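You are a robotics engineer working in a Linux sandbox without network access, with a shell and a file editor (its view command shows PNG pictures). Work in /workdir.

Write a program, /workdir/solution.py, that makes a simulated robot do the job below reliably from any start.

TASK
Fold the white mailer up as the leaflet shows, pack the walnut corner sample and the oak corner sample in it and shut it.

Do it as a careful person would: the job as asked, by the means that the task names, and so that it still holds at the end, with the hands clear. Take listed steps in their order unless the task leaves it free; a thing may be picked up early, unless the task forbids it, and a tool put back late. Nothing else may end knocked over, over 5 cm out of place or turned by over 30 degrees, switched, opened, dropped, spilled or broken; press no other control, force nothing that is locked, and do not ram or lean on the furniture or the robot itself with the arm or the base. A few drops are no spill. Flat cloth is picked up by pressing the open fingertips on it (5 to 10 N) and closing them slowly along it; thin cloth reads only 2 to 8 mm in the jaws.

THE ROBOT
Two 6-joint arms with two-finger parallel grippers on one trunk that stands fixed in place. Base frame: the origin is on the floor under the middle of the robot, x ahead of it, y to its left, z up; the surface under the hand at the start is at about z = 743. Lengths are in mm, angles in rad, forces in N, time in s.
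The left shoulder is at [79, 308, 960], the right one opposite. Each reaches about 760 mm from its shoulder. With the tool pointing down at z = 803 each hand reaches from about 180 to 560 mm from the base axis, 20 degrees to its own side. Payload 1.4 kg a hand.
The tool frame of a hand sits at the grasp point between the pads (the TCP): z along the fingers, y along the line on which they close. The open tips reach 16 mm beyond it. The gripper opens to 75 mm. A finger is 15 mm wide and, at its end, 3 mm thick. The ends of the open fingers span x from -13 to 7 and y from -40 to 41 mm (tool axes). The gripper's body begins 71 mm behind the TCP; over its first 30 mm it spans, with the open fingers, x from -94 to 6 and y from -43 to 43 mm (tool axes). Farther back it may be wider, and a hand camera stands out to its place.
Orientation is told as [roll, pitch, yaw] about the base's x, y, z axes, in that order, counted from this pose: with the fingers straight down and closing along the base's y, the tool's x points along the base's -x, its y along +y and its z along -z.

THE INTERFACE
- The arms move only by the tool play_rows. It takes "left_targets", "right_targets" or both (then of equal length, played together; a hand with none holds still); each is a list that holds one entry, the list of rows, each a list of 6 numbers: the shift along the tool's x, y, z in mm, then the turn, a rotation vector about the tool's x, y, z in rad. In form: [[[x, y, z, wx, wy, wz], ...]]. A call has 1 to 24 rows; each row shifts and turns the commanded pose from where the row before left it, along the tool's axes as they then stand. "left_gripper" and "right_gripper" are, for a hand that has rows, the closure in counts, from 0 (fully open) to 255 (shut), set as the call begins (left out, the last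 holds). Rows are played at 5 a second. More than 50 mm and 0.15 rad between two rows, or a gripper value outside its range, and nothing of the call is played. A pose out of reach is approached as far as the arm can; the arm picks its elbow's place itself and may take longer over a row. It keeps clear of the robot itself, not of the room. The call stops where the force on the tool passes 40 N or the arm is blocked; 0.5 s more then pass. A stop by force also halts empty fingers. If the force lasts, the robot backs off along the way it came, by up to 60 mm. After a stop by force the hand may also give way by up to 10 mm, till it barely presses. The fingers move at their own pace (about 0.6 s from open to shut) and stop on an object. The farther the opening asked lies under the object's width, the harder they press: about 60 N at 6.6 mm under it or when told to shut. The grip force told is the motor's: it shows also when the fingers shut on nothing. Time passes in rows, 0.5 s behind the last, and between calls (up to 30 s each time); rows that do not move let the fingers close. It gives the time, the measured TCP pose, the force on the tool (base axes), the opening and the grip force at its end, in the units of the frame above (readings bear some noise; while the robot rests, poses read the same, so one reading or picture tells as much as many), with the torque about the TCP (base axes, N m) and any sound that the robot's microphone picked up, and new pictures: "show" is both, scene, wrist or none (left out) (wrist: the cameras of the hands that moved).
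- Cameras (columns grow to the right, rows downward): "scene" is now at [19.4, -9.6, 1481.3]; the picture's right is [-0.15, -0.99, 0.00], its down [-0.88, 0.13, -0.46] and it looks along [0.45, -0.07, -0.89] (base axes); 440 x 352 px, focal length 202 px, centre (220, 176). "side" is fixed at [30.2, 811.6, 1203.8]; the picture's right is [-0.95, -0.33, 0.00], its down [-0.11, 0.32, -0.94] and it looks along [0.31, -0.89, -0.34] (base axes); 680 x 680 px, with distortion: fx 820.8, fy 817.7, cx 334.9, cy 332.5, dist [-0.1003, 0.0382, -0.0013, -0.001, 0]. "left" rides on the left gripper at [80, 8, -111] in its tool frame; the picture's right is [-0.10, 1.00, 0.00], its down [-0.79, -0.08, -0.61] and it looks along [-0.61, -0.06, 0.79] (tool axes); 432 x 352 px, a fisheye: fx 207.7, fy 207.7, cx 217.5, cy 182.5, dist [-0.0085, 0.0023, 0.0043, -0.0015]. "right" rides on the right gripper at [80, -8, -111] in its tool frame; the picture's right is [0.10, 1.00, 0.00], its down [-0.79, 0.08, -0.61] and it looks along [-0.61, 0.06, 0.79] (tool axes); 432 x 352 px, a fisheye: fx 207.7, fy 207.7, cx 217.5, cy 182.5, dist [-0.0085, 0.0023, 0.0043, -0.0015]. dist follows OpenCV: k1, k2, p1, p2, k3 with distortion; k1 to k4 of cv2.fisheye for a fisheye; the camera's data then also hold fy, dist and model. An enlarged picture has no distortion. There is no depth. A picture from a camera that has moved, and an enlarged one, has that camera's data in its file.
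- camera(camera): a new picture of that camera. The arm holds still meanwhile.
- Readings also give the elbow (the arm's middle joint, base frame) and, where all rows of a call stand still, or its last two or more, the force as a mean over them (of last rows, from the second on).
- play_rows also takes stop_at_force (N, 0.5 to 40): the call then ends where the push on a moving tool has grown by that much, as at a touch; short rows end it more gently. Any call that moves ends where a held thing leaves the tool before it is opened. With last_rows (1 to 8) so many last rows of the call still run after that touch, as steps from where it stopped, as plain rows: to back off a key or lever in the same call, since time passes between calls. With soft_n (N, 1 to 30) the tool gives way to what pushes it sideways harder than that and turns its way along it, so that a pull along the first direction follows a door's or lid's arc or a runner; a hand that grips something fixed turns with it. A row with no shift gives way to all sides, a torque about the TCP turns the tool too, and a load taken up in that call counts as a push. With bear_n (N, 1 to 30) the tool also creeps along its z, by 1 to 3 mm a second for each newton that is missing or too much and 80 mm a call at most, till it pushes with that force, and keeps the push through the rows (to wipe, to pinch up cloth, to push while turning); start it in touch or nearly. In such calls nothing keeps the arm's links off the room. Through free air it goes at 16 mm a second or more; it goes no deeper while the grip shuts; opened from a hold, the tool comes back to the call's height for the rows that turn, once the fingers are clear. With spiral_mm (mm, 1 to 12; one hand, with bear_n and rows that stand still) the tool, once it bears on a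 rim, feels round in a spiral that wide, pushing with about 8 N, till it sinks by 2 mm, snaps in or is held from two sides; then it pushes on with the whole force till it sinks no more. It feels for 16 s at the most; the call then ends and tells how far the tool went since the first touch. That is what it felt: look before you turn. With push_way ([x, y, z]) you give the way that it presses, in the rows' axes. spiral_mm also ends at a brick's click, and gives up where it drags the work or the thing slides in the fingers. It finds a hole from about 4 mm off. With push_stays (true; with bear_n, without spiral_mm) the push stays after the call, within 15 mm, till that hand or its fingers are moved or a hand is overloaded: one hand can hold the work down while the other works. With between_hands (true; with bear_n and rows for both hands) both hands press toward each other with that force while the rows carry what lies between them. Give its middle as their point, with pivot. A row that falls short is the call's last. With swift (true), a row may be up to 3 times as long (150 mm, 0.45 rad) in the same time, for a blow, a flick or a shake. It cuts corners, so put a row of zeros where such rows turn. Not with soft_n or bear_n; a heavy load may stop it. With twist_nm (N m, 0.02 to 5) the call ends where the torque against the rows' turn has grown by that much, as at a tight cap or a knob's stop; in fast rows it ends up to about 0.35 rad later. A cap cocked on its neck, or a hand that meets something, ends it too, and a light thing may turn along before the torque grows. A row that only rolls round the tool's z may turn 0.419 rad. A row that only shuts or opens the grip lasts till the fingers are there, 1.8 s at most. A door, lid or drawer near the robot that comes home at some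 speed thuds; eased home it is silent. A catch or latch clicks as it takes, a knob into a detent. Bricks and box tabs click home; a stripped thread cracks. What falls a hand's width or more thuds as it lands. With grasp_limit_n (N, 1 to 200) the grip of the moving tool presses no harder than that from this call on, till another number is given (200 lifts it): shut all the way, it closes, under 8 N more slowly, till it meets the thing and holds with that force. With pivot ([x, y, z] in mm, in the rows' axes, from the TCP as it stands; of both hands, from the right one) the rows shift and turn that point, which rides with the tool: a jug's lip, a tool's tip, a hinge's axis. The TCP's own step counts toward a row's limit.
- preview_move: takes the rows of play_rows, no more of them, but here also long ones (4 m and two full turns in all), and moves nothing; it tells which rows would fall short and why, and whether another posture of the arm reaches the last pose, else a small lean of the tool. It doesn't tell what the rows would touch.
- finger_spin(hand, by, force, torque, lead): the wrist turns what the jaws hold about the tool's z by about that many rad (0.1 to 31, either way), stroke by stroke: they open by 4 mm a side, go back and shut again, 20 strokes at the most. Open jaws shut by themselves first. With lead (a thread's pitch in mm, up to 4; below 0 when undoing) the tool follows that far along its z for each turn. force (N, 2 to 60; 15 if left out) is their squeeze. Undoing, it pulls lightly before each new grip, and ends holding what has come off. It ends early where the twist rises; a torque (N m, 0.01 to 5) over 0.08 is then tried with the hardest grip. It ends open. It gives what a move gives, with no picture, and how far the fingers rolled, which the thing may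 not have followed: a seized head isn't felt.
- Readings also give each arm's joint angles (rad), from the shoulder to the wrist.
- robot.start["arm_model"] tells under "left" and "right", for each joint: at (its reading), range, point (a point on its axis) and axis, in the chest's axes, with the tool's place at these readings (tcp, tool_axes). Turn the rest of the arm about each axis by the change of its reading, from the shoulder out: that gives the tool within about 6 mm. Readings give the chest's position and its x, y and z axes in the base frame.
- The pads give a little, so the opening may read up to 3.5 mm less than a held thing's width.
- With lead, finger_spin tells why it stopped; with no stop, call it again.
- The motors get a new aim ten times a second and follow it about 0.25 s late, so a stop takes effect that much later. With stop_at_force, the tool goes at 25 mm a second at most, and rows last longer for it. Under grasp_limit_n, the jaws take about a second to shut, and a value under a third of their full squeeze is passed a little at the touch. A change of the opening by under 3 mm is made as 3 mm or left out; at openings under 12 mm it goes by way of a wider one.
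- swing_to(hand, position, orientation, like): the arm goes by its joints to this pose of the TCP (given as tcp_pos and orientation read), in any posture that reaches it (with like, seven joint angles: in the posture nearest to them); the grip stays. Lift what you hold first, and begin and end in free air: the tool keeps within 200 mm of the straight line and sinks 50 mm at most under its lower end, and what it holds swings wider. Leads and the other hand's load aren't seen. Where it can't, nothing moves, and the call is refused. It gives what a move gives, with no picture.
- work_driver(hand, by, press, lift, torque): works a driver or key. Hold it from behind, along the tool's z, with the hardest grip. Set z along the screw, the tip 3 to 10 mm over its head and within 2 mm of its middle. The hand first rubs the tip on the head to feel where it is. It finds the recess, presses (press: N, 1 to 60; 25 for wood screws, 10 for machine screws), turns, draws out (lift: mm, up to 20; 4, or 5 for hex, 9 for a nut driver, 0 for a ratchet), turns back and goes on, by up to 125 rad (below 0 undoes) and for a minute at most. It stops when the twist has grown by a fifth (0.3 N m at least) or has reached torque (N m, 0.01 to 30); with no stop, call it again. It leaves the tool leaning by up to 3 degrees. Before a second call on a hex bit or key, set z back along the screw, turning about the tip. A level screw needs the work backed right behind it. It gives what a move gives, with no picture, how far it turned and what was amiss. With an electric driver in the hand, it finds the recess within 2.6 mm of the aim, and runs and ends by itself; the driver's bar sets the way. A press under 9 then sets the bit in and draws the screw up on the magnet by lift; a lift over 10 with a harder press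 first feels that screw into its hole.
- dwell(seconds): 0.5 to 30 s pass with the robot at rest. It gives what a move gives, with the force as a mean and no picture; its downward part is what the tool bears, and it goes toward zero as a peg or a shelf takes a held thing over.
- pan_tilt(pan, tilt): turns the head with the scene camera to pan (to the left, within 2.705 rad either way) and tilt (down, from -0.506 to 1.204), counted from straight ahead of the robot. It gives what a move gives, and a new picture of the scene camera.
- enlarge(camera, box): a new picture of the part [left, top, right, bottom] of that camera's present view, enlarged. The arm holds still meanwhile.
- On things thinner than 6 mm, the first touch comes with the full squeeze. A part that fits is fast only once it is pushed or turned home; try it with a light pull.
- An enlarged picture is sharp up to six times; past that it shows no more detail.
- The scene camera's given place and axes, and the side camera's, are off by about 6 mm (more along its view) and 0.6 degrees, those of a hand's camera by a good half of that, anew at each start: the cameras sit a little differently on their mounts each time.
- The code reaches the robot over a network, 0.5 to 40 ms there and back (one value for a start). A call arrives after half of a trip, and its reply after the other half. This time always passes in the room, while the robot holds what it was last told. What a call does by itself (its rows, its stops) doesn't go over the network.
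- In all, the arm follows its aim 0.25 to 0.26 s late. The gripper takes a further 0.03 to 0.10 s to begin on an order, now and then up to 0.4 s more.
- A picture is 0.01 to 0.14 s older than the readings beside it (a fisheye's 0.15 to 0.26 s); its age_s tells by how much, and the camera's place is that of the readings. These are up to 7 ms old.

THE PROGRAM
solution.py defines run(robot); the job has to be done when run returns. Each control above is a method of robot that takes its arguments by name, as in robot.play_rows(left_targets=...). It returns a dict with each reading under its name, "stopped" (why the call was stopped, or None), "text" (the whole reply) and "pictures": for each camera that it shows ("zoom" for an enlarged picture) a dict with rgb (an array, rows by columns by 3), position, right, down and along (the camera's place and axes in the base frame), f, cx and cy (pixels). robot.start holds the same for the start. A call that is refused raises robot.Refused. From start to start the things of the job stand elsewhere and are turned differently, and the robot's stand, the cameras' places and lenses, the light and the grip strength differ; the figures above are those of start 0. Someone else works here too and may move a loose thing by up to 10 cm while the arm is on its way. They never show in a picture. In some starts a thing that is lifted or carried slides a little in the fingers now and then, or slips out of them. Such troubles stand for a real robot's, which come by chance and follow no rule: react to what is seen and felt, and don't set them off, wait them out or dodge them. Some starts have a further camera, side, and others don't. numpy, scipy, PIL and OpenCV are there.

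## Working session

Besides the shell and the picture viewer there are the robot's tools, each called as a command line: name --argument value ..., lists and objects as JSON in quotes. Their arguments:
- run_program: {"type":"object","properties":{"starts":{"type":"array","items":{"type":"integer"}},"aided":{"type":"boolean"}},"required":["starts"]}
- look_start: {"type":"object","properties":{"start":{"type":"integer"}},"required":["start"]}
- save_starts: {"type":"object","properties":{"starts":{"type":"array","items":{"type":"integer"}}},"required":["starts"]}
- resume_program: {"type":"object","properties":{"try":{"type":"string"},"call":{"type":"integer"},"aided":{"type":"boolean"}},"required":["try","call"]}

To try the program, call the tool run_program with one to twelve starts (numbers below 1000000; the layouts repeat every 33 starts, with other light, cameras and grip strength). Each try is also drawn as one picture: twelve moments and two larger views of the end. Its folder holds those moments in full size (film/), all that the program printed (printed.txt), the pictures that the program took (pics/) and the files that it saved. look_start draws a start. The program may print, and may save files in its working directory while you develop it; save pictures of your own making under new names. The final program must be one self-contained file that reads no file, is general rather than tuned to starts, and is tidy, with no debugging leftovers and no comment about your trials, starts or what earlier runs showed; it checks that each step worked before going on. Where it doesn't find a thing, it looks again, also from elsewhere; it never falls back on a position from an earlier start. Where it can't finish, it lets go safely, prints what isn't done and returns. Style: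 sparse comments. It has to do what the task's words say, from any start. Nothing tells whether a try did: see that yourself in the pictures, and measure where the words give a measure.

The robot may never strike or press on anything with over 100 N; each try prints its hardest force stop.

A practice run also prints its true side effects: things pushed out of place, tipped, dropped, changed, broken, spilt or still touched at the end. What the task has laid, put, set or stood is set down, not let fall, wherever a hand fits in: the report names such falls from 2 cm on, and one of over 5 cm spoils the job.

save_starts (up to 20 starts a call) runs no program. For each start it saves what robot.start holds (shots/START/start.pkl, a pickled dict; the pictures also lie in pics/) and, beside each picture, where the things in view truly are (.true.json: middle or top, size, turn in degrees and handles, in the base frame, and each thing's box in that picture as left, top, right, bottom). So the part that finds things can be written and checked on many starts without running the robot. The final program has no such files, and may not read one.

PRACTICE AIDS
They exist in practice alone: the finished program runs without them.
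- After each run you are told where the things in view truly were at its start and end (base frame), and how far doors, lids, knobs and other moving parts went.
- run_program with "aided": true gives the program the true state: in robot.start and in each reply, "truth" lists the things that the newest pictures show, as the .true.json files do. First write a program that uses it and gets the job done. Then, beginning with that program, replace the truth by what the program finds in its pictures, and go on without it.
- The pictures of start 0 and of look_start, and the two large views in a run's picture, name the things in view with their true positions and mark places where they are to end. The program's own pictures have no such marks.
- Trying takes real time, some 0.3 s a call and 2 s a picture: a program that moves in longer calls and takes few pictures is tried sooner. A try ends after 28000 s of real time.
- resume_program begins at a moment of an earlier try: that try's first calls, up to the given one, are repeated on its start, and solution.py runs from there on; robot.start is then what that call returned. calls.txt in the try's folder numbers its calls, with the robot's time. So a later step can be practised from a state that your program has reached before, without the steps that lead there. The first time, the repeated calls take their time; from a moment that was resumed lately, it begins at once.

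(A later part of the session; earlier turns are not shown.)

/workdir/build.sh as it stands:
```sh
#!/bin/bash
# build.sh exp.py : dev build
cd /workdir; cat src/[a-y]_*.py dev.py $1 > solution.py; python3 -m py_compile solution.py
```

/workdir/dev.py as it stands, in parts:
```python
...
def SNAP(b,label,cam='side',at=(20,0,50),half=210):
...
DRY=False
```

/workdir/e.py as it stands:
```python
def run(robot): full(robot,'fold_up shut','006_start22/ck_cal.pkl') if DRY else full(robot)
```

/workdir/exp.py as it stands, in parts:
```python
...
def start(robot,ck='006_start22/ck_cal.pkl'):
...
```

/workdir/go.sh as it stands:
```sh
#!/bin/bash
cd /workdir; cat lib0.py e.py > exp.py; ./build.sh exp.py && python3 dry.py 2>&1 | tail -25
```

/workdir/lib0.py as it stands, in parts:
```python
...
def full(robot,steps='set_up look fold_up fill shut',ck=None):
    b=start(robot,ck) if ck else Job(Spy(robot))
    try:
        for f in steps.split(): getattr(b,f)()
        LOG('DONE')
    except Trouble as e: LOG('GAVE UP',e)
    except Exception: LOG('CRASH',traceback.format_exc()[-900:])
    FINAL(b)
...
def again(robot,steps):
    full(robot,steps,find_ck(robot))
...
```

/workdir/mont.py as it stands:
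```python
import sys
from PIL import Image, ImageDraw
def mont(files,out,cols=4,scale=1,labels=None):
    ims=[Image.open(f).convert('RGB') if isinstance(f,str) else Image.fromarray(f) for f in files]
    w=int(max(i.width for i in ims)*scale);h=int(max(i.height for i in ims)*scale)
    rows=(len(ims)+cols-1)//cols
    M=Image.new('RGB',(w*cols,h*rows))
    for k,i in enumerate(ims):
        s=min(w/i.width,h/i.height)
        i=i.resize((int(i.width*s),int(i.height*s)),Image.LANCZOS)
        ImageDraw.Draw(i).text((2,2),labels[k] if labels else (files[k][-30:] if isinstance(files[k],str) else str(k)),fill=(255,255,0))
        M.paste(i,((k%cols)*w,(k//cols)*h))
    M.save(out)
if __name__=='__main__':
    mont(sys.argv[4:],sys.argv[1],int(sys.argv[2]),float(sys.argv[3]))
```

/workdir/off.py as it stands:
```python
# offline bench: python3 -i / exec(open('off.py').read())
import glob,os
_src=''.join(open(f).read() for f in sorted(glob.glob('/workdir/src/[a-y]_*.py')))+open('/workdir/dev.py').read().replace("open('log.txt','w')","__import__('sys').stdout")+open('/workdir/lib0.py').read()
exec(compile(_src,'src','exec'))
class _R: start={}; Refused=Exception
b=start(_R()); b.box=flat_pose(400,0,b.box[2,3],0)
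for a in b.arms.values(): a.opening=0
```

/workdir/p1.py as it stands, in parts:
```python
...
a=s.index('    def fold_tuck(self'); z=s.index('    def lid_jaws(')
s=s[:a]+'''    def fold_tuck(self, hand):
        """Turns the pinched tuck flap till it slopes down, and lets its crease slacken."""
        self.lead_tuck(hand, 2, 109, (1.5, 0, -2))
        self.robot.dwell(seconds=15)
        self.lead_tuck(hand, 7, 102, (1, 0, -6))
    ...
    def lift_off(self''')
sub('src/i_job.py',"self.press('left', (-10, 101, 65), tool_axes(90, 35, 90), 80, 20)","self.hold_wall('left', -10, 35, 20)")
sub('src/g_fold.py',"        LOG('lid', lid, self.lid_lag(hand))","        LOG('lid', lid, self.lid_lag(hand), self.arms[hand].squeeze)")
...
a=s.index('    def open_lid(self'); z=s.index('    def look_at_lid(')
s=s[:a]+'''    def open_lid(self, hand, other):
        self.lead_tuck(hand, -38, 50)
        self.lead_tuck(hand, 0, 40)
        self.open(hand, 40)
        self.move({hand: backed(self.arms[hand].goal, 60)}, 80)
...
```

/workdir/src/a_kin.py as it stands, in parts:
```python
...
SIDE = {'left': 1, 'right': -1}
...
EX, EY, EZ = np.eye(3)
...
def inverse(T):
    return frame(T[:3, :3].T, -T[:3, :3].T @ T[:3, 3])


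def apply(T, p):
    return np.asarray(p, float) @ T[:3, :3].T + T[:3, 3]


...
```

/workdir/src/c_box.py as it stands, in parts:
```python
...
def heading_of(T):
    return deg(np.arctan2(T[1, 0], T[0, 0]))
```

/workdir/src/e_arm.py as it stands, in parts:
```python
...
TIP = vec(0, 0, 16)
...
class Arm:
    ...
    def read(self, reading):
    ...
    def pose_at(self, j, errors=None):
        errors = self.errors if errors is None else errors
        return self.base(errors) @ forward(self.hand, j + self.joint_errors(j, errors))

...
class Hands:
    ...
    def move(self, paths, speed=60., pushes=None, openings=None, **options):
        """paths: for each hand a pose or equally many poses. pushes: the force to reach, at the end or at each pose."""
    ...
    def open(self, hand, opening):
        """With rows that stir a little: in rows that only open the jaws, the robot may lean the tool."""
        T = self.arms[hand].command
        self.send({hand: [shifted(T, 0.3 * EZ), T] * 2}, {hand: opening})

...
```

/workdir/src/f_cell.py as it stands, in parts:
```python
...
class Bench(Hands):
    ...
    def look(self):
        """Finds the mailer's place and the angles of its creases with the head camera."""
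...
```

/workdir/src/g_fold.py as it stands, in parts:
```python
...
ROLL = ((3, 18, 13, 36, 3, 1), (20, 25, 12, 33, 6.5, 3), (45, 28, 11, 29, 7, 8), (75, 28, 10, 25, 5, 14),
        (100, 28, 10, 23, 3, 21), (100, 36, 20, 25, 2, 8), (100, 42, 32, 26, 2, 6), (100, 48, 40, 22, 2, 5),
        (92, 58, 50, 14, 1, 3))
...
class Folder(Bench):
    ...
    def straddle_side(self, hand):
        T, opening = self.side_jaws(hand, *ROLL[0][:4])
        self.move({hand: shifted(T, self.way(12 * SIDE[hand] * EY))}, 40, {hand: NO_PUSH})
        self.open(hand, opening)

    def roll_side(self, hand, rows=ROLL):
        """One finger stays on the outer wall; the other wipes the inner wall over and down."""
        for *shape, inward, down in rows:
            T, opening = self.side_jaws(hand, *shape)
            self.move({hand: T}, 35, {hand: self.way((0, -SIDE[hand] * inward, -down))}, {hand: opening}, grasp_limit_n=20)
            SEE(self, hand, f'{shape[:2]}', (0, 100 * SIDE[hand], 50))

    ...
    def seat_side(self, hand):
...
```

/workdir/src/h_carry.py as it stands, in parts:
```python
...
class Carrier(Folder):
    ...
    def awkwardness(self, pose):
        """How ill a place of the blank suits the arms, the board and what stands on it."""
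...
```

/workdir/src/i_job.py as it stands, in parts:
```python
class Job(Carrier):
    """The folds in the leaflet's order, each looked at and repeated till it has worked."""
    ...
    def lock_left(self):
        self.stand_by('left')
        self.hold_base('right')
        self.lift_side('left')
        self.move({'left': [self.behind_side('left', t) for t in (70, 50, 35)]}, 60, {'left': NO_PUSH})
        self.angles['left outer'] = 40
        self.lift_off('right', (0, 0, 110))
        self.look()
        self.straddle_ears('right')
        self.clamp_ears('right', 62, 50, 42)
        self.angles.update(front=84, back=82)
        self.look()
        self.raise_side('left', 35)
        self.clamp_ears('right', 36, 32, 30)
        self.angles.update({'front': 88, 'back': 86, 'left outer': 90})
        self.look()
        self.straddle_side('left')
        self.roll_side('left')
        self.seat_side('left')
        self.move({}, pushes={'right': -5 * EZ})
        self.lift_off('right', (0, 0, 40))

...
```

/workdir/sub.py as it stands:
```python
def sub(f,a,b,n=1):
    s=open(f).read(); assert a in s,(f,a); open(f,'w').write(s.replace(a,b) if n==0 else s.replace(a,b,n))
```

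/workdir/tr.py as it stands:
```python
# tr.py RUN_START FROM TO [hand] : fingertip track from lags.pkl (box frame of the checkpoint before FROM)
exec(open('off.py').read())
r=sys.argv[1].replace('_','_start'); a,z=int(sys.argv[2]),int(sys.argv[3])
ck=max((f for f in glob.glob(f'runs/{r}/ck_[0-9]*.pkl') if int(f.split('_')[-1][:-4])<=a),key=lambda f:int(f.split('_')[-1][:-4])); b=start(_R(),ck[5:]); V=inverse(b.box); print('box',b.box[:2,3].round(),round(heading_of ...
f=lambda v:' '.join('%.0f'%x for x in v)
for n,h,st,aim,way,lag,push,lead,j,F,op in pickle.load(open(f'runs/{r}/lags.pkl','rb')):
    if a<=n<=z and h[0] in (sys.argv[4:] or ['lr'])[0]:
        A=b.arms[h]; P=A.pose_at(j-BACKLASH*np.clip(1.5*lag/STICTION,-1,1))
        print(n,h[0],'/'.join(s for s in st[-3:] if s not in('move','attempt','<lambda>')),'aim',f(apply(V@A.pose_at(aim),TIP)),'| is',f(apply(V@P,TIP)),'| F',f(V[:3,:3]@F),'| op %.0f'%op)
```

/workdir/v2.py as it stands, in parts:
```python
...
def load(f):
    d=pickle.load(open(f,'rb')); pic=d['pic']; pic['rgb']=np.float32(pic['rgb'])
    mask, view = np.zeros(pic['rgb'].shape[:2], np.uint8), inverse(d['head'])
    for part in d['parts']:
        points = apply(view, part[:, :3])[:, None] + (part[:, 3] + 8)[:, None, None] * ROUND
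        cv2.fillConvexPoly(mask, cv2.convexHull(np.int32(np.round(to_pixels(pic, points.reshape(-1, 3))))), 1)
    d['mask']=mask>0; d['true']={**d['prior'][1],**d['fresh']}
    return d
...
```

```bash
cd /workdir && cat > t.py <<'E'
exec(open('off.py').read())
import sys
for run in sys.argv[1:]:
  out=[]
  for l in open(f'runs/{run}/log.txt'):
    if 'STAGE' in l:
        n=l[1:l.index(']')]; b=start(_R(),f'{run}/ck_{n}.pkl')
        if b.home is None or 'loosen' in l: continue
        D=inverse(b.home)@b.box
        out.append(f"{n}:{''.join(w[:2] for w in l.split()[2:] if w!='the')}({D[0,3]:.0f},{D[1,3]:.0f},{heading_of(D):.0f}){b.awkwardness(b.box)**.5:.1f}")
  print(run,b.home[:2,3].round(),round(heading_of(b.home)),round(b.awkwardness(b.home)**.5,1),*out)
E
python3 t.py 134_start27 134_start19 134_start21 134_start0 134_start23; sed -n '/lock the left side/,/BACK/p' runs/134_start27/log.txt | cut -c1-170 | head -14; python3 tr.py 134_27 425 462 | cut -c1-110
```

```text
134_start27 [354. -75.] -9 3.6 257:rafrwa(1,-0,-0)3.7 276:rabawa(0,-0,-0)3.6 312:fllewi(8,-5,-4)7.4 329:tuleeain(8,-6,-4)7.4 348:turieain(8,-6,-4)7.5 374:lolesi(8,-5,-4)7.5 511:lolesi(18,-77,4)15.1 593:sqriea(7,-16,-2)7.5 614:lorisi(7,-16,-2)7.5 638:lorisi(8,-16,-2)7.5 657:lorisi(7,-16,-2)7.5
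134_start19 [392.  83.] 7 1.2 273:rafrwa(0,0,-0)1.2 292:rabawa(-1,-0,-0)1.2 332:fllewi(2,-4,-2)2.6 350:tuleeain(3,-5,-3)3.5 369:turieain(3,-5,-3)3.7 397:lolesi(4,-4,-3)3.6 538:lolesi(1,-43,8)5.1 624:sqriea(-4,-8,0)1.5 648:lorisi(-4,-8,0)1.5 695:foriwi(7,-4,0)1.2 726:folewi(7,-5,0)1.3 763:pasa(5,-5,2)1.3 795:pasa(5,-6,2)1.3 824:shli(5,-5,2)1.3
134_start21 [378. 173.] 13 2.6 240:rafrwa(1,-2,-0)2.7 259:rabawa(1,-1,-0)2.7 298:fllewi(4,-4,-2)4.2 318:tuleeain(4,-4,-2)4.3 337:turieain(4,-4,-2)4.3 365:lolesi(4,-4,-2)4.3 422:lolesi(4,-15,-0)5.0 491:sqriea(8,-20,-1)6.3 514:lorisi(7,-20,-1)6.4 559:lorisi(16,-2,-0)3.5 605:foriwi(27,4,-0)5.4 635:foriwi(26,4,-2)4.3 667:folewi(26,6,-5)6.2 724:pasa(1,2,1)2.6 753:pasa(1,2,1)2.6 780:pasa(1,2,1)2.6 817:shli(1,1,1)2.6
134_start0 [368. -11.] 0 1.1 256:rafrwa(1,0,-0)1.1 275:rabawa(1,1,-1)1.2 312:fllewi(2,0,-1)1.2 331:tuleeain(2,0,-1)1.2 350:turieain(2,0,-1)1.2 379:lolesi(2,0,-1)1.2 448:sqriea(5,-11,-2)1.2 472:lorisi(5,-12,-2)1.2 520:foriwi(16,-6,-2)2.2 553:foriwi(15,-7,-2)2.3 581:folewi(14,-6,-3)2.5 608:folewi(14,-6,-3)2.4 641:pasa(13,-6,-2)2.1 669:pasa(13,-6,-2)2.1 698:shli(13,-6,-2)2.1
134_start23 [383. -22.] -1 0.9 337:rafrwa(0,-3,0)0.8 358:rabawa(-0,-3,0)0.9 403:fllewi(3,-6,-2)1.4 425:tuleeain(8,-9,-4)2.0 444:turieain(8,-8,-5)2.1 471:lolesi(8,-8,-5)2.1 541:sqriea(11,-19,-6)2.3 583:lorisi(8,-3,-1)1.4 629:foriwi(13,3,0)2.2 659:folewi(11,3,-0)2.2 690:pasa(24,2,4)8.1 745:pasa(11,-1,-0)1.4 774:pasa(11,-1,-0)1.4 806:shli(11,-1,-0)1.4
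[374] STAGE lock the left side
[387] look (0,-0,0) q94
[393] look (-0,0,0) q94 Lfe=72 Lbe=72
[406] look (1,-0,-0) q91 front=81 back=77 Louter=37 Rfe=96 Rbe=77 !Rbe=99
[411] look (1,-1,-1) q93 Lbe=82 Rfe=104 !Rfe=113 !Rbe=113 !Lfe=90 !Lbe=90
[468] TEXT the right forearm leant on something, up to 5 N
[470] TEXT the right forearm leant on something, up to 5 N
[502] TROUBLE the tabs did not click ['lock_left:2182', 'seat_side:1550']
[509] look (9,-70,8) q83 front=69 back=55 Lbe=47 Louter=50 Linner=93 Rfe=97 Rinner=25 !Rinner=16
[510] look (-0,0,0) q89 front=69 back=54 Lbe=47 Louter=50 Rinner=25 !Rinner=16 !Rfe=98
[511] look (5,-0,-0) q85 front=65 back=60 Lfe=72 Lbe=46 Louter=50 Rfe=98 Rbe=74
[511] STAGE lock the left side
[511] BACK [ 17.6 -77.5] 3.54
box [362. -83.] -14
425 r seat_side/squeeze_side aim -1 -54 56 | is -2 -50 57 | F 1 -0 5 | op 33
426 l seat_side/squeeze_side aim -19 114 15 | is -23 130 20 | F -4 8 16 | op 0
427 r seat_side/squeeze_side aim -1 -54 56 | is -1 -53 54 | F 0 1 11 | op 28
427 l seat_side/squeeze_side aim -19 114 15 | is -22 131 22 | F -5 9 9 | op 0
428 l seat_side/squeeze_side aim -18 105 20 | is -24 144 19 | F 6 2 1 | op 44
429 l seat_side/squeeze_side aim -18 103 14 | is -19 121 17 | F -7 5 3 | op 0
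430 r seat_side/squeeze_side aim -1 -54 56 | is -2 -51 57 | F -0 1 5 | op 34
431 l seat_side/squeeze_side aim -19 119 16 | is -21 133 20 | F -2 9 21 | op 0
432 r seat_side/squeeze_side aim -1 -54 56 | is -1 -51 55 | F -0 1 9 | op 28
432 l seat_side/squeeze_side aim -19 119 16 | is -20 134 23 | F -4 8 8 | op 0
433 l seat_side/squeeze_side aim -18 105 20 | is -24 133 17 | F 6 1 -2 | op 44
434 l seat_side/roll_side aim -18 92 17 | is -25 118 10 | F 5 3 1 | op 34
435 l seat_side/roll_side aim -18 94 25 | is -24 114 9 | F 8 -0 -2 | op 31
436 l seat_side/roll_side aim -18 95 32 | is -36 108 9 | F 8 -2 -3 | op 31
437 l seat_side/roll_side aim -18 98 37 | is -39 110 11 | F -0 2 7 | op 34
438 l seat_side/roll_side aim -18 101 40 | is -30 111 13 | F -6 5 21 | op 36
439 l seat_side/roll_side aim -18 98 37 | is -33 109 11 | F 5 1 -2 | op 32
440 l seat_side/roll_side aim -18 95 32 | is -34 106 13 | F -1 3 -2 | op 32
441 l seat_side/roll_side aim -18 94 25 | is -35 109 14 | F -7 8 5 | op 32
442 l seat_side/roll_side aim -18 92 17 | is -33 114 12 | F -7 9 6 | op 35
443 l seat_side/squeeze_side aim -18 97 13 | is -32 131 25 | F -9 9 10 | op 35
444 l seat_side/squeeze_side aim -18 103 14 | is -25 124 11 | F 6 -4 -1 | op 0
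445 r seat_side/squeeze_side aim -1 -54 56 | is -3 -51 54 | F 1 0 4 | op 34
446 l seat_side/squeeze_side aim -19 114 15 | is -27 123 9 | F -5 8 12 | op 0
447 r seat_side/squeeze_side aim -1 -54 56 | is -4 -52 51 | F -1 -1 8 | op 28
447 l seat_side/squeeze_side aim -19 114 15 | is -26 124 11 | F 0 3 5 | op 0
448 l seat_side/squeeze_side aim -18 105 20 | is -27 127 14 | F 5 -2 -2 | op 44
449 l seat_side/squeeze_side aim -18 103 14 | is -20 122 14 | F -7 6 3 | op 0
450 r seat_side/squeeze_side aim -1 -54 56 | is -2 -52 52 | F -1 1 6 | op 34
451 l seat_side/squeeze_side aim -19 119 16 | is -30 129 3 | F -4 9 16 | op 0
452 r seat_side/squeeze_side aim -1 -54 56 | is -3 -52 50 | F -1 2 8 | op 29
452 l seat_side/squeeze_side aim -19 119 16 | is -27 131 9 | F -4 8 4 | op 0
453 l seat_side/squeeze_side aim -18 105 20 | is -28 122 14 | F 6 -2 -1 | op 45
454 l seat_side/roll_side aim -18 92 17 | is -27 108 7 | F 6 -1 1 | op 36
455 l seat_side/roll_side aim -18 94 25 | is -31 102 8 | F 7 -2 -3 | op 33
456 l seat_side/roll_side aim -18 95 32 | is -40 102 9 | F 7 -3 -4 | op 33
457 l seat_side/roll_side aim -18 98 37 | is -39 108 10 | F -0 2 7 | op 33
458 l seat_side/roll_side aim -18 101 40 | is -33 107 13 | F -6 2 20 | op 37
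459 l seat_side/roll_side aim -18 98 37 | is -34 105 11 | F 5 1 -1 | op 33
460 l seat_side/roll_side aim -18 95 32 | is -35 103 11 | F -1 2 -4 | op 33
461 l seat_side/roll_side aim -18 94 25 | is -34 103 13 | F -6 7 4 | op 33
462 l seat_side/roll_side aim -18 92 17 | is -31 104 10 | F -8 8 4 | op 35
```

```bash
cd /workdir && cat > rl.py <<'E'
exec(open('off.py').read())
import sys
# fingertip misses (y,z) during the first roll of each lock attempt
for run in sorted(glob.glob(f'runs/{sys.argv[1]}')):
    run=run[5:]; Lg=pickle.load(open(f'runs/{run}/lags.pkl','rb')); cks=sorted(int(f.split('_')[-1][:-4]) for f in glob.glob(f'runs/{run}/ck_*.pkl')); txt=open(f'runs/{run}/log.txt').read()
    for n0 in sorted({e[0] for e in Lg if 'straddle_side' in e[2] and 'open' in e[2] and e[1]==sys.argv[2]}):
        b=start(_R(),f'{run}/ck_{max(c for c in cks if c<=n0)}.pkl'); h=sys.argv[2]; a=b.arms[h]; out=[]
        for e in Lg:
            if e[1]==h and n0<=e[0]<n0+14 and len(out)<12:
                P,Q=(apply(inverse(b.box)@a.pose_at(j),TIP) for j in (e[3],e[8])); d=Q-P; out.append('%3.0f,%3.0f'%(d[1]*SIDE[h],d[2]))
        m=min([int(x) for x in re.findall(r'\[(\d+)\] TEXT heard: click',txt) if int(x)>n0]+[9999])
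        print(run[:3],run[9:].rjust(2),n0,'|'.join(out),'click+',m-n0)
E
python3 rl.py '134_*' left; python3 rl.py '122_start1[89]' left;  python3 rl.py '134_*' right
```

```text
134  0 422   4, -3|  1, -2| -4,  2| -3,  3| -2, -7| -2, -4| -3,  1| -4,  1| -5, -1| -5,  0| -1,  1| -4,  2 click+ 13
134  1 428   4, -2| -1, -1| -2,  1| -2,  1| -1, -7| -0, -3|  1,  2| -1, -0| -1, -4| -2, -3| -0, -1|  2,  2 click+ 15
134 19 440   2, -6| -1, -3|  1, -1|  3,-18|  6,-27|  8,-27| 14,-23| 16,-11| 22, -8| 29, -4| 42, 15| 21,  1 click+ 171
134 19 596   1,  0| -3,  1| -3,  3| -3, -5| -1, -8| -1, -5| -0, -0| -1, -2| -2, -4| -1, -3|  1, -2|  2, -0 click+ 15
134  2 406   2, -3| -0, -4| -1,  1| -2, -1| -1, -8| -0, -6| -0, -1| -1, -0| -2, -3| -1, -1|  1,  1|  0,  3 click+ 14
134 21 407   1, -5|  2, -2|  2, -7|  2, -3|  5,  2|  5,  6|  3, 13|  7, 22| -1,  0| -1, -6|  2,-17 click+ 71
134 21 464  -0, -9| -2, -4| -3, -4| -2,-12| -2, -8| -1, -5| -1,  0| -0, -1| -1, -3| -1, -4|  1, -1|  2,  2 click+ 14
134 23 515  -1,  0| -1, -2| -6,  2| -6,  2| -5, -7| -4, -5| -4,  2| -5,  2| -5, -0| -6,  1| -1,  3| -2,  4 click+ 16
134 27 413   0, -3| -0, -4| -1, -7|  4, -5|  7,  1| 12,-27| 16,-26| 21,-15| 27, -7| 32,  2| 42, 20| 21,  5 click+ 170
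134 27 566   1, -4| -2, -4| -6, -3| -6,-12| -5, -9| -4, -6| -3,  1| -5,  2| -6,  1| -5,  0| -1,  4| -3,  5 click+ 17
134  3 414   1, -1|  0, -2| -2,  3| -2,  2| -1, -6|  0, -5|  1, -0| -1,  1| -2, -3| -2, -1|  1,  0| -1,  4 click+ 15
134  0 492   0, -2| -0, -3| -0, -1| -1, -1| -0, -8|  0, -4|  2, -2|  1, -0|  0, -1|  1, -1 click+ 23
134  1 494   5, -6|  1, -5|  1, -1| -0, -2|  1,-10|  1, -6|  1, -4|  0, -3| -0, -5| -0, -4 click+ 23
134 19 667   3, -5|  0, -6| -1, -0| -1, -1| -0,-14|  1,-12|  1, -3| -2, -2| -2, -2| -1, -3 click+ 21
134  2 471   4, -7|  0, -6| -0, -2| -1, -4| -1,-12| -0, -7|  1, -3| -0, -3| -0, -5| -0, -2 click+ 20
134 21 533   5, -5| -2, -4| -2, -1| -3, -3| -2,-11| -0, -8| -0, -3| -1, -3| -1, -2| -1, -1 click+ 65
134 21 577   4, -1| -2, -0| -3,  1| -3,-12| -2,-10|  0, -7|  0, -4|  0,-17|  0,-15| -1, -9 click+ 21
134 23 600   1, -2| -0, -3| -1,  1| -1, -0| -0, -9|  1, -6|  1, -1| -1,  1| -1, -3|  0, -3 click+ 21
134  3 482   3, -6|  2, -7|  2, -2| -0, -5|  0, -8|  0, -4|  1,  1| -1, -1| -1, -2|  0, -1 click+ 21
```

```bash
cd /workdir && sed -n '34,70p' dev.py | cut -c1-260; grep -n -A6 "def find_ck" lib0.py | tail -2; tail -3 lib0.py; ls runs/134_start19/ck_4[34]* runs/134_start21/ck_40* runs/134_start27/ck_41*; cat > e_roll.py <<'E'
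VERBOSE=True
_SEE=SEE
def SEE(b,h,label,at=(0,0,30)):
    if DRY: return
    _SEE(b,h,label,at); SNAP(b,label,'scene',(0,90,50),110)
def run(robot):
    if DRY: return full(robot,'fold_up shut','006_start22/ck_cal.pkl')
    def f(b):
        SEE(b,'left','begin'); b.straddle_side('left'); SEE(b,'left','open'); b.roll_side('left',ROLL[:6])
    Job.f=f
    again(robot,'f')
E
cp e_roll.py e.py; ./go.sh
```

```text
def SNAP(b,label,cam='side',at=(20,0,50),half=210):
    from PIL import Image, ImageDraw
    n0=Spy.n
    if cam=='side':
        if not hasattr(b,'side'): b.side=b.robot.start['pictures'].get('side')
        c=b.side
        if c is None: cam='scene'
    if cam=='side':
        d=apply(b.box,at)-c['position']; z=d@c['along']; u=c['cx']+c['f']*(d@c['right'])/z; v=c['cy']+c['f']*(d@c['down'])/z; r=half*c['f']/z
        u=np.clip(u,r,680-r); v=np.clip(v,.8*r,680-.8*r)
        p=b.robot.enlarge(camera='side',box=[int(u-r),int(v-.8*r),int(u+r),int(v+.8*r)])['pictures']['zoom']
    elif cam=='scene': p=b.close_up(apply(b.box,np.array(at)+np.array([[-.7,-1,0],[.7,1,0]])*half*.8),0)
    elif half<100:
        pic=b.robot.camera(camera=cam)['pictures'][cam] if not hasattr(b,'w'+cam) else getattr(b,'w'+cam); setattr(b,'w'+cam,pic)
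        u,v=to_pixels(pic,apply(inverse(b.arms[cam].mount),b.arms[cam].point)); r=half*1.4; u=np.clip(u,r,432-r); v=np.clip(v,.8*r,352-.8*r)
        p=b.robot.enlarge(camera=cam,box=[int(u-r),int(v-.8*r),int(u+r),int(v+.8*r)])['pictures']['zoom']
    else: p=b.robot.camera(camera=cam)['pictures'][cam]
    im=Image.fromarray(np.uint8(np.clip(p['rgb'],0,255))).resize((480,384),Image.LANCZOS); ImageDraw.Draw(im).text((3,3),f'{Spy.n} {label}',fill=(255,255,0),font_size=16,stroke_width=1,stroke_fill=(0,0,0))
    im.save(f'snap_{Spy.n:04d}.jpg',quality=88); CHECK(b,Spy.n)
    T={k:t for k,t in Spy.truth.items() if t['n']>n0}
    short=lambda k:k.replace('left ','L').replace('right ','R').replace(' wall','').replace('wall ','').replace('front ear','fe').replace('back ear','be').replace('lid wing','wing').replace(' flap','')
    m=T.get('white mailer')
    LOG('SNAP',label) if label[0].isdigit() else LOG('SNAP',label,*([m['centre'],m['yaw']+90,'tilt',m['tilt']] if m else []),' '.join(f"{short(k)}={t['now']:.0f}" for k,t in sorted(T.items()) if 'now' in t and abs(t['now'])>.5))
def TIPS(b,h): a=b.arms[h]; I=inverse(b.box); return apply(I@a.pose,TIP),apply(I@a.goal,TIP),I[:3,:3]@a.force
def ANG(b,at=(0,0,20)):
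    n0=Spy.n; b.close_up(apply(b.box,np.array(at)+np.array([[-.7,-1,0],[.7,1,0]])*60),0)
    T={k:t for k,t in Spy.truth.items() if t['n']>n0}
    short=lambda k:k.replace('left ','L').replace('right ','R').replace(' wall','').replace('wall ','').replace('front ear','fe').replace('back ear','be').replace('lid wing','wing').replace(' flap','')
    m=T.get('white mailer')
    return (f"({m['centre'][0]:.0f},{m['centre'][1]:.0f},{m['yaw']+90:.0f}) t{m['tilt']} " if m else '')+' '.join(f"{short(k)}={t['now']:.0f}" for k,t in sorted(T.items()) if 'now' in t and abs(t['now'])>.5)
NAMES={'front wall':'front','back wall':'back','lid':'lid','tuck flap':'tuck'}
for _s in SIDE: NAMES.update({f'{_s} {a}':f'{_s} {c}' for a,c in [('front ear','front ear'),('back ear','back ear'),('outer wall','outer'),('wall top','top'),('inner wall','inner'),('lid wing','wing')]})
def TRUE(b,at=(0,0,20)):
    s=ANG(b,at)
    for k,t in Spy.truth.items():
        if k in NAMES: b.angles[NAMES[k]]=t['now']
    return s
150-        for c in calls[::-1]:
151-            if c[0].isdigit() and abs(float(c[1])-robot.start['time'])<.35 and glob.glob(f'{d}/ck_{c[0]}.pkl'):
            if c[0].isdigit() and abs(float(c[1])-robot.start['time'])<.35 and glob.glob(f'{d}/ck_{c[0]}.pkl'):
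                A=pickle.load(open(f'{d}/ck_{c[0]}.pkl','rb'))[1]['arms']
                if 'left_tcp_pos' not in robot.start or all(np.linalg.norm(A[h]['raw'][:3,3]-robot.start[h+'_tcp_pos'])<3 for h in SIDE): LOG('FROM',d,c[0]); return f'{d[14:]}/ck_{c[0]}.pkl'
runs/134_start19/ck_433.pkl
runs/134_start19/ck_438.pkl
runs/134_start21/ck_400.pkl
runs/134_start21/ck_405.pkl
runs/134_start27/ck_411.pkl
CMD slab 21 left ['run:2502', 'full:2476', 'fold_up:2224', 'until:2021', 'attempt:2006', 'lock_left:2181', 'roll_side:1521']
TIGHT ['close_lid:2258', 'pinch_tuck:1613', 'pinch:1439'] left relax [-2. -4.  1.] gap 261 [ 68.  73. 223.]
dry ok
```

resume_program --try "134_start27" --call 411 --aided true

```text
start 27: the program ran to its end; ended at 719 s after 24 calls; force stops 0; side effects: post board is still touched; sample mailer left side is still touched; sample mailer right front ear is still touched; sample mailer right back ear is still touched; picture: runs/135_start27/film.png
truly, at the start (base frame, mm): white mailer middle [356.0, -41.0, 752.0], turned -90.0 degrees; walnut corner sample middle [670.0, 195.0, 761.0], turned -69.0 degrees; white mailer inside top [360.0, -41.0, 754.0], turned -90.0 degrees; oak corner sample middle [292.0, -321.0, 761.0], turned 17.0 degrees; white mailer right wall top middle [357.0, -216.0, 752.0], turned to -0.0 degrees (shut 90.0, open 0.0); white mailer right outer wall middle [356.0, -181.0, 752.0], turned to 0.0 degrees (shut 90.0, open 0.0); white mailer right inner wall middle [357.0, -250.0, 752.0], turned to -0.0 degrees (shut 90.0, open 0.0); white mailer right front ear middle [260.0, -176.0, 752.0], turned to -0.0 degrees (shut 90.0, open 0.0); packing work board middle [408.0, -158.0, 746.0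], turned -101.0 degrees; white mailer right back ear middle [453.0, -175.0, 752.0], turned to 0.0 degrees (shut 90.0, open 0.0); white mailer front wall middle [258.0, -41.0, 752.0], turned to 0.0 degrees (shut 90.0, open 0.0); white mailer back wall middle [454.0, -40.0, 752.0], turned to -0.0 degrees (shut 90.0, open 0.0); white mailer right lid wing middle [552.0, -160.0, 752.0], turned to 0.0 degrees (shut 90.0, open 0.0); white mailer lid middle [550.0, -40.0, 752.0], turned to 0.0 degrees (shut 90.0, open 0.0); mailer leaflet middle [515.0, -490.0, 883.0], turned -101.0 degrees; white mailer left outer wall middle [355.0, 99.0, 752.0], turned to 0.0 degrees (shut 90.0, open 0.0)
truly, at the end (base frame, mm): white mailer middle [366.0, -97.0, 752.0], turned -104.0 degrees; walnut corner sample middle [656.0, 260.0, 761.0], turned -120.0 degrees; white mailer inside top [370.0, -98.0, 754.0], turned -104.0 degrees; oak corner sample middle [290.0, -509.0, 761.0], turned 29.0 degrees; white mailer left front ear middle [356.0, 14.0, 781.0], turned to 90.0 degrees (shut 90.0, open 0.0); white mailer left outer wall middle [392.0, 9.0, 784.0], turned to 90.0 degrees (shut 90.0, open 0.0); white mailer left wall top middle [392.0, 9.0, 819.0], turned to -0.2 degrees (shut 90.0, open 0.0); white mailer right front ear middle [305.0, -173.0, 781.0], turned to 123.9 degrees (shut 90.0, open 0.0); white mailer right back ear middle [384.0, -194.0, 783.0], turned to 118.7 degrees (shut 90.0, open 0.0); white mailer left back ear middle [427.0, -3.0, 783.0], turned to 89.7 degrees (shut 90.0, open 0.0); white mailer left inner wall middle [390.0, 1.0, 852.0], turned to 14.6 degrees (shut 90.0, open 0.0); white mailer front wall middle [302.0, -81.0, 783.0], turned to 92.0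 degrees (shut 90.0, open 0.0); packing work board middle [408.0, -158.0, 746.0], turned -101.0 degrees; white mailer back wall middle [431.0, -113.0, 784.0], turned to 89.2 degrees (shut 90.0, open 0.0); white mailer lid middle [433.0, -113.0, 880.0], turned to -0.4 degrees (shut 90.0, open 0.0); white mailer right outer wall middle [332.0, -233.0, 752.0], turned to 0.6 degrees (shut 90.0, open 0.0)
truly, parts that move: white mailer right wall top turns from 90 (shut) to 0 (open) degrees: -0 at the start, -0.2 to 2.5 on the way, 1.2 at the end; white mailer right outer wall turns from 90 (shut) to 0 (open) degrees: 0 at the start, -0.1 to 3.6 on the way, 0.6 at the end; white mailer right inner wall turns from 90 (shut) to 0 (open) degrees: -0 at the start, -0.1 to 42.9 on the way, 15.9 at the end; white mailer right front ear turns from 90 (shut) to 0 (open) degrees: -0 at the start, -6.6 to 123.9 on the way, 123.9 at the end; white mailer right back ear turns from 90 (shut) to 0 (open) degrees: 0 at the start, -6.8 to 137.8 on the way, 118.7 at the end; white mailer front wall turns from 90 (shut) to 0 (open) degrees: 0 at the start, 0 to 138 on the way, 92 at the end; white mailer back wall turns from 90 (shut) to 0 (open) degrees: -0 at the start, -0 to 89.5 on the way, 89.2 at the end; white mailer right lid wing turns from 90 (shut) to 0 (open) degrees: 0 at the start, -1.4 to 0 on the way, -1.3 at the end
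```

resume_program --try "134_start19" --call 438 --aided true

```text
start 19: the program ran to its end; ended at 762 s after 24 calls; force stops 0; side effects: sample mailer left side is still touched; sample mailer right front ear is still touched; sample mailer right back ear is still touched; picture: runs/136_start19/film.png
truly, at the start (base frame, mm): white mailer middle [346.0, 83.0, 746.0], turned -81.0 degrees; walnut corner sample middle [447.0, 436.0, 754.0], turned 119.0 degrees; white mailer inside top [350.0, 84.0, 747.0], turned -81.0 degrees; oak corner sample middle [484.0, -266.0, 754.0], turned -152.0 degrees; white mailer left inner wall middle [313.0, 290.0, 746.0], turned to -0.0 degrees (shut 90.0, open 0.0); white mailer left wall top middle [318.0, 256.0, 746.0], turned to -0.0 degrees (shut 90.0, open 0.0); white mailer left outer wall middle [324.0, 221.0, 746.0], turned to 0.0 degrees (shut 90.0, open 0.0); white mailer left back ear middle [420.0, 232.0, 746.0], turned to 0.0 degrees (shut 90.0, open 0.0); white mailer right front ear middle [272.0, -65.0, 746.0], turned to -0.0 degrees (shut 90.0, open 0.0); white mailer left front ear middle [229.0, 201.0, 746.0], turned to -0.0 degrees (shut 90.0, open 0.0); white mailer left lid wing middle [521.0, 233.0, 746.0], turned to 0.0 degrees (shut 90.0, open 0.0); white mailer right wall top middle [374.0, -90.0, 746.0], turned to -0.0 degrees (shut 90.0, open 0.0); white mailer right outer wall middle [369.0, -55.0, 746.0], turned to 0.0 degrees (shut 90.0, open 0.0); white mailer right inner wall middle [380.0, -123.0, 746.0], turned to -0.0 degrees (shut 90.0, open 0.0); white mailer back wall middle [443.0, 99.0, 746.0], turned to 0.0 degrees (shut 90.0, open 0.0); white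 mailer front wall middle [250.0, 67.0, 746.0], turned to 0.0 degrees (shut 90.0, open 0.0)
truly, at the end (base frame, mm): white mailer middle [395.0, 63.0, 746.0], turned -84.0 degrees; walnut corner sample middle [524.0, 470.0, 754.0], turned 91.0 degrees; white mailer inside top [399.0, 63.0, 747.0], turned -84.0 degrees; oak corner sample middle [480.0, -352.0, 754.0], turned -171.0 degrees; white mailer left front ear middle [348.0, 163.0, 775.0], turned to 89.9 degrees (shut 90.0, open 0.0); white mailer left outer wall middle [383.0, 176.0, 777.0], turned to 80.2 degrees (shut 90.0, open 0.0); white mailer left wall top middle [382.0, 182.0, 812.0], turned to 1.3 degrees (shut 90.0, open 0.0); white mailer right front ear middle [363.0, -28.0, 775.0], turned to 127.1 degrees (shut 90.0, open 0.0); white mailer right back ear middle [445.0, -26.0, 777.0], turned to 112.1 degrees (shut 90.0, open 0.0); white mailer left back ear middle [421.0, 172.0, 778.0], turned to 88.6 degrees (shut 90.0, open 0.0); white mailer left inner wall middle [382.0, 178.0, 846.0], turned to 16.4 degrees (shut 90.0, open 0.0); white mailer front wall middle [330.0, 56.0, 777.0], turned to 92.0 degrees (shut 90.0, open 0.0); white mailer back wall middle [463.0, 70.0, 778.0], turned to 87.4 degrees (shut 90.0, open 0.0); white mailer right outer wall middle [410.0, -76.0, 746.0], turned to 0.7 degrees (shut 90.0, open 0.0); packing work board middle [476.0, 2.0, 740.0], turned -81.0 degrees; white mailer lid middle [468.0, 71.0, 874.0], turned to -0.6 degrees (shut 90.0, open 0.0)
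truly, parts that move: white mailer left inner wall turns from 90 (shut) to 0 (open) degrees: -0 at the start, -0 to 39.9 on the way, 16.4 at the end; white mailer left wall top turns from 90 (shut) to 0 (open) degrees: -0 at the start, -0 to 6.8 on the way, 1.3 at the end; white mailer left outer wall turns from 90 (shut) to 0 (open) degrees: 0 at the start, -0.1 to 90.4 on the way, 80.2 at the end; white mailer left back ear turns from 90 (shut) to 0 (open) degrees: 0 at the start, -11.3 to 132.5 on the way, 88.6 at the end; white mailer right front ear turns from 90 (shut) to 0 (open) degrees: -0 at the start, -5.7 to 127.1 on the way, 127.1 at the end; white mailer left front ear turns from 90 (shut) to 0 (open) degrees: -0 at the start, -5.7 to 111.3 on the way, 89.9 at the end; white mailer left lid wing turns from 90 (shut) to 0 (open) degrees: 0 at the start, -11.7 to 35.4 on the way, -0.7 at the end; white mailer right wall top turns from 90 (shut) to 0 (open) degrees: -0 at the start, -0 to 7.2 on the way, 1.2 at the end
```

```bash
cd /workdir && for r in 135_start27 136_start19; do grep -v SNAP runs/$r/log.txt | sed -E 's/ R[a-z]+=[0-9-]+//g; s/ (lid|Lwing)=[0-9-]+//g; s/ +/ /g' | cut -c1-190; done; python3 mont.py m.png 6 0.55 $(ls runs/135_start27/snap* | tail -7 | head -6) $(ls runs/136_start19/snap* | tail -7 | head -6)
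```

```text
[0] FROM /workdir/runs/134_start27 411
[412] begin [-24. 110.5 47.1] to [-20.2 112. 54. ] op 0.0 (368,-86,-14) t1 back=85 front=90 Lbe=90 Lfe=90 Linner=14 Louter=89 Ltop=1
[416] open [-18.5 118.5 57.1] to [-18. 119.1 59.3] op 46.7 (368,-87,-14) t4 back=87 front=91 Lbe=89 Lfe=89 Linner=14 Louter=83 Ltop=1
[419] [3, 18] [-18.5 107.7 56.9] to [-18. 107.1 59.3] op 46.7 (368,-87,-14) t3 back=87 front=91 Lbe=90 Lfe=90 Linner=14 Louter=90 Ltop=3
[422] [20, 25] [-17. 105.4 51.3] to [-18. 104.1 56. ] op 46.7 (367,-94,-14) t1 back=89 front=92 Lbe=90 Lfe=90 Linner=14 Louter=90 Ltop=7
[425] [45, 28] [-18.4 105.8 46.1] to [-18. 101.5 50.8] op 47.0 (366,-96,-14) t0 back=89 front=92 Lbe=90 Lfe=90 Linner=15 Louter=90 Ltop=10
[428] [75, 28] [-18.8 107.2 46.3] to [-18. 100.7 44.6] op 44.8 (366,-96,-14) t0 back=89 front=92 Lbe=90 Lfe=90 Linner=15 Louter=90 Ltop=10
[431] [100, 28] [-23.1 112.6 13.3] to [-18. 101.2 40. ] op 36.5 (366,-97,-14) t0 back=89 front=92 Lbe=90 Lfe=90 Linner=15 Louter=89
[434] [100, 36] [-26.7 114. 11. ] to [-18. 98.2 36.8] op 32.3 (366,-97,-14) t0 back=89 front=92 Lbe=90 Lfe=90 Linner=15 Louter=90
[435] DONE
[435] FINAL back wall=89.2@32 right lid wing=-1.3@129.4@128 wal@9 oak@9
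[0] FROM /workdir/runs/134_start19 438
[439] begin [-22.8 111.9 53.9] to [-19.1 112.4 54. ] op 0.0 (397,77,4) t1 back=82 front=87 Lbe=89 Lfe=89 Linner=16 Louter=87 Ltop=1
[443] open [-20.3 122. 52.9] to [-18. 119.1 59.3] op 47.1 (397,77,4) t4 back=83 front=89 Lbe=88 Lfe=89 Linner=16 Louter=79 Ltop=1
[446] [3, 18] [-22.9 107.6 54.3] to [-18. 107.1 59.3] op 47.1 (397,77,4) t4 back=83 front=89 Lbe=90 Lfe=90 Linner=16 Louter=90 Ltop=1
[449] [20, 25] [-24.6 101.8 51.8] to [-18. 104.1 56. ] op 47.1 (397,67,4) t3 back=86 front=92 Lbe=90 Lfe=90 Linner=16 Louter=90 Ltop=2
[452] [45, 28] [-28.5 104.5 32.2] to [-18. 101.5 50.8] op 47.1 (395,63,6) t0 back=87 front=92 Lbe=90 Lfe=90 Linner=16 Louter=90 Ltop=2
[455] [75, 28] [-31.9 107.1 18.4] to [-18. 100.7 44.6] op 42.3 (395,63,6) t0 back=87 front=92 Lbe=90 Lfe=90 Linner=16 Louter=90 Ltop=2
[458] [100, 28] [-31.8 109.3 14. ] to [-18. 101.2 40. ] op 37.2 (395,63,6) t0 back=87 front=92 Lbe=89 Lfe=90 Linner=16 Louter=87 Ltop=1
[461] [100, 36] [-36.4 114. 13.1] to [-18. 98.2 36.8] op 33.0 (395,63,6) t0 back=87 front=92 Lbe=89 Lfe=90 Linner=16 Louter=80 Ltop=1
[462] DONE
[462] FINAL back wall=87.4@32 right lid wing=0.0@128.6@128 wal@8 oak@8
```

View /workdir/m.png

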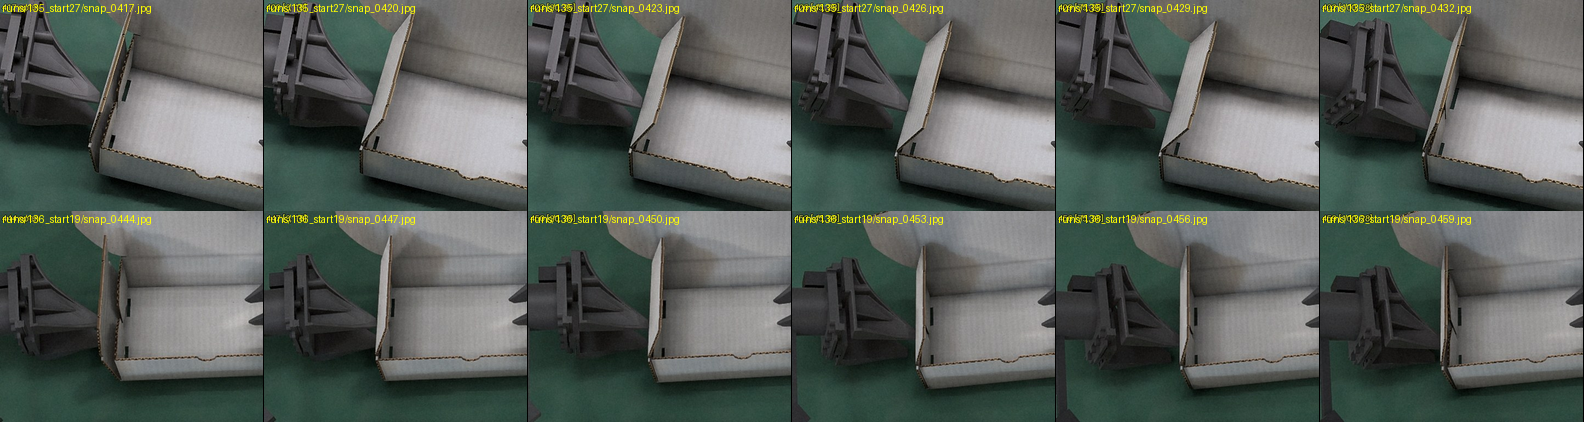

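```bash
cd /workdir && python3 - <<'E'
from sub import sub
sub('src/i_job.py','''        self.angles.update({'front': 88, 'back': 86, 'left outer': 90})
        self.look()
''','''        self.angles.update({'front': 88, 'back': 86, 'left outer': 90})
        self.move({}, pushes={'right': -15 * EZ})
        self.look()
''')
sub('e_roll.py',"SEE(b,'left','begin');","b.move({}, pushes={'right': -15 * EZ}); b.look(); SEE(b,'left','begin');")
sub('e_roll.py',"b.roll_side('left',ROLL[:6])","b.roll_side('left'); b.seat_side('left')")
sub('e_roll.py',"SNAP(b,label,'scene',(0,90,50),110)","SNAP(b,label,'scene',(0,0,50),180)")
E
cp e_roll.py e.py; ./go.sh
```

```text
CMD slab 21 left ['run:2503', 'full:2477', 'fold_up:2225', 'until:2021', 'attempt:2006', 'lock_left:2182', 'roll_side:1521']
TIGHT ['close_lid:2259', 'pinch_tuck:1613', 'pinch:1439'] left relax [-2. -4.  1.] gap 261 [ 68.  73. 223.]
dry ok
```

resume_program --try "134_start19" --call 438 --aided true

```text
start 19: the program ran to its end; ended at 798 s after 57 calls; force stops 0; side effects: sample mailer right front ear is still touched; sample mailer right back ear is still touched; picture: runs/137_start19/film.png
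truly, at the start (base frame, mm): white mailer middle [346.0, 83.0, 746.0], turned -81.0 degrees; walnut corner sample middle [447.0, 436.0, 754.0], turned 119.0 degrees; white mailer inside top [350.0, 84.0, 747.0], turned -81.0 degrees; oak corner sample middle [484.0, -266.0, 754.0], turned -152.0 degrees; white mailer left inner wall middle [313.0, 290.0, 746.0], turned to -0.0 degrees (shut 90.0, open 0.0); white mailer left wall top middle [318.0, 256.0, 746.0], turned to -0.0 degrees (shut 90.0, open 0.0); white mailer left outer wall middle [324.0, 221.0, 746.0], turned to 0.0 degrees (shut 90.0, open 0.0); white mailer left back ear middle [420.0, 232.0, 746.0], turned to 0.0 degrees (shut 90.0, open 0.0); white mailer right front ear middle [272.0, -65.0, 746.0], turned to -0.0 degrees (shut 90.0, open 0.0); white mailer left front ear middle [229.0, 201.0, 746.0], turned to -0.0 degrees (shut 90.0, open 0.0); white mailer left lid wing middle [521.0, 233.0, 746.0], turned to 0.0 degrees (shut 90.0, open 0.0); white mailer right wall top middle [374.0, -90.0, 746.0], turned to -0.0 degrees (shut 90.0, open 0.0); white mailer right outer wall middle [369.0, -55.0, 746.0], turned to 0.0 degrees (shut 90.0, open 0.0); white mailer right inner wall middle [380.0, -123.0, 746.0], turned to -0.0 degrees (shut 90.0, open 0.0); white mailer back wall middle [443.0, 99.0, 746.0], turned to 0.0 degrees (shut 90.0, open 0.0); white mailer front wall middle [250.0, 67.0, 746.0], turned to 0.0 degrees (shut 90.0, open 0.0)
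truly, at the end (base frame, mm): white mailer middle [399.0, 72.0, 746.0], turned -87.0 degrees; walnut corner sample middle [524.0, 470.0, 754.0], turned 91.0 degrees; white mailer inside top [403.0, 73.0, 747.0], turned -87.0 degrees; oak corner sample middle [480.0, -352.0, 754.0], turned -171.0 degrees; white mailer left wall top middle [393.0, 177.0, 809.0], turned to 92.9 degrees (shut 90.0, open 0.0); white mailer right front ear middle [365.0, -21.0, 776.0], turned to 116.5 degrees (shut 90.0, open 0.0); white mailer right back ear middle [445.0, -16.0, 777.0], turned to 116.7 degrees (shut 90.0, open 0.0); white mailer left front ear middle [357.0, 175.0, 776.0], turned to 89.6 degrees (shut 90.0, open 0.0); white mailer left outer wall middle [392.0, 181.0, 778.0], turned to 89.6 degrees (shut 90.0, open 0.0); white mailer left inner wall middle [393.0, 174.0, 778.0], turned to 86.4 degrees (shut 90.0, open 0.0); white mailer left back ear middle [430.0, 180.0, 777.0], turned to 89.6 degrees (shut 90.0, open 0.0); white mailer front wall middle [333.0, 69.0, 777.0], turned to 91.2 degrees (shut 90.0, open 0.0); white mailer back wall middle [466.0, 76.0, 778.0], turned to 88.1 degrees (shut 90.0, open 0.0); white mailer left lid wing middle [463.0, 197.0, 875.0], turned to -0.6 degrees (shut 90.0, open 0.0); white mailer right outer wall middle [407.0, -67.0, 746.0], turned to 0.7 degrees (shut 90.0, open 0.0); packing work board middle [476.0, 2.0, 740.0], turned -81.0 degrees
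truly, parts that move: white mailer left inner wall turns from 90 (shut) to 0 (open) degrees: -0 at the start, -0 to 110.5 on the way, 86.4 at the end; white mailer left wall top turns from 90 (shut) to 0 (open) degrees: -0 at the start, -0 to 98.9 on the way, 92.9 at the end; white mailer left outer wall turns from 90 (shut) to 0 (open) degrees: 0 at the start, 0 to 90.5 on the way, 89.6 at the end; white mailer left back ear turns from 90 (shut) to 0 (open) degrees: 0 at the start, 0 to 90.8 on the way, 89.6 at the end; white mailer right front ear turns from 90 (shut) to 0 (open) degrees: -0 at the start, -0 to 123.3 on the way, 116.5 at the end; white mailer left front ear turns from 90 (shut) to 0 (open) degrees: -0 at the start, -0 to 90.2 on the way, 89.6 at the end; white mailer left lid wing turns from 90 (shut) to 0 (open) degrees: 0 at the start, -0.6 to 0 on the way, -0.6 at the end; white mailer right wall top turns from 90 (shut) to 0 (open) degrees: -0 at the start, -0 to -0 on the way, -0 at the end
```

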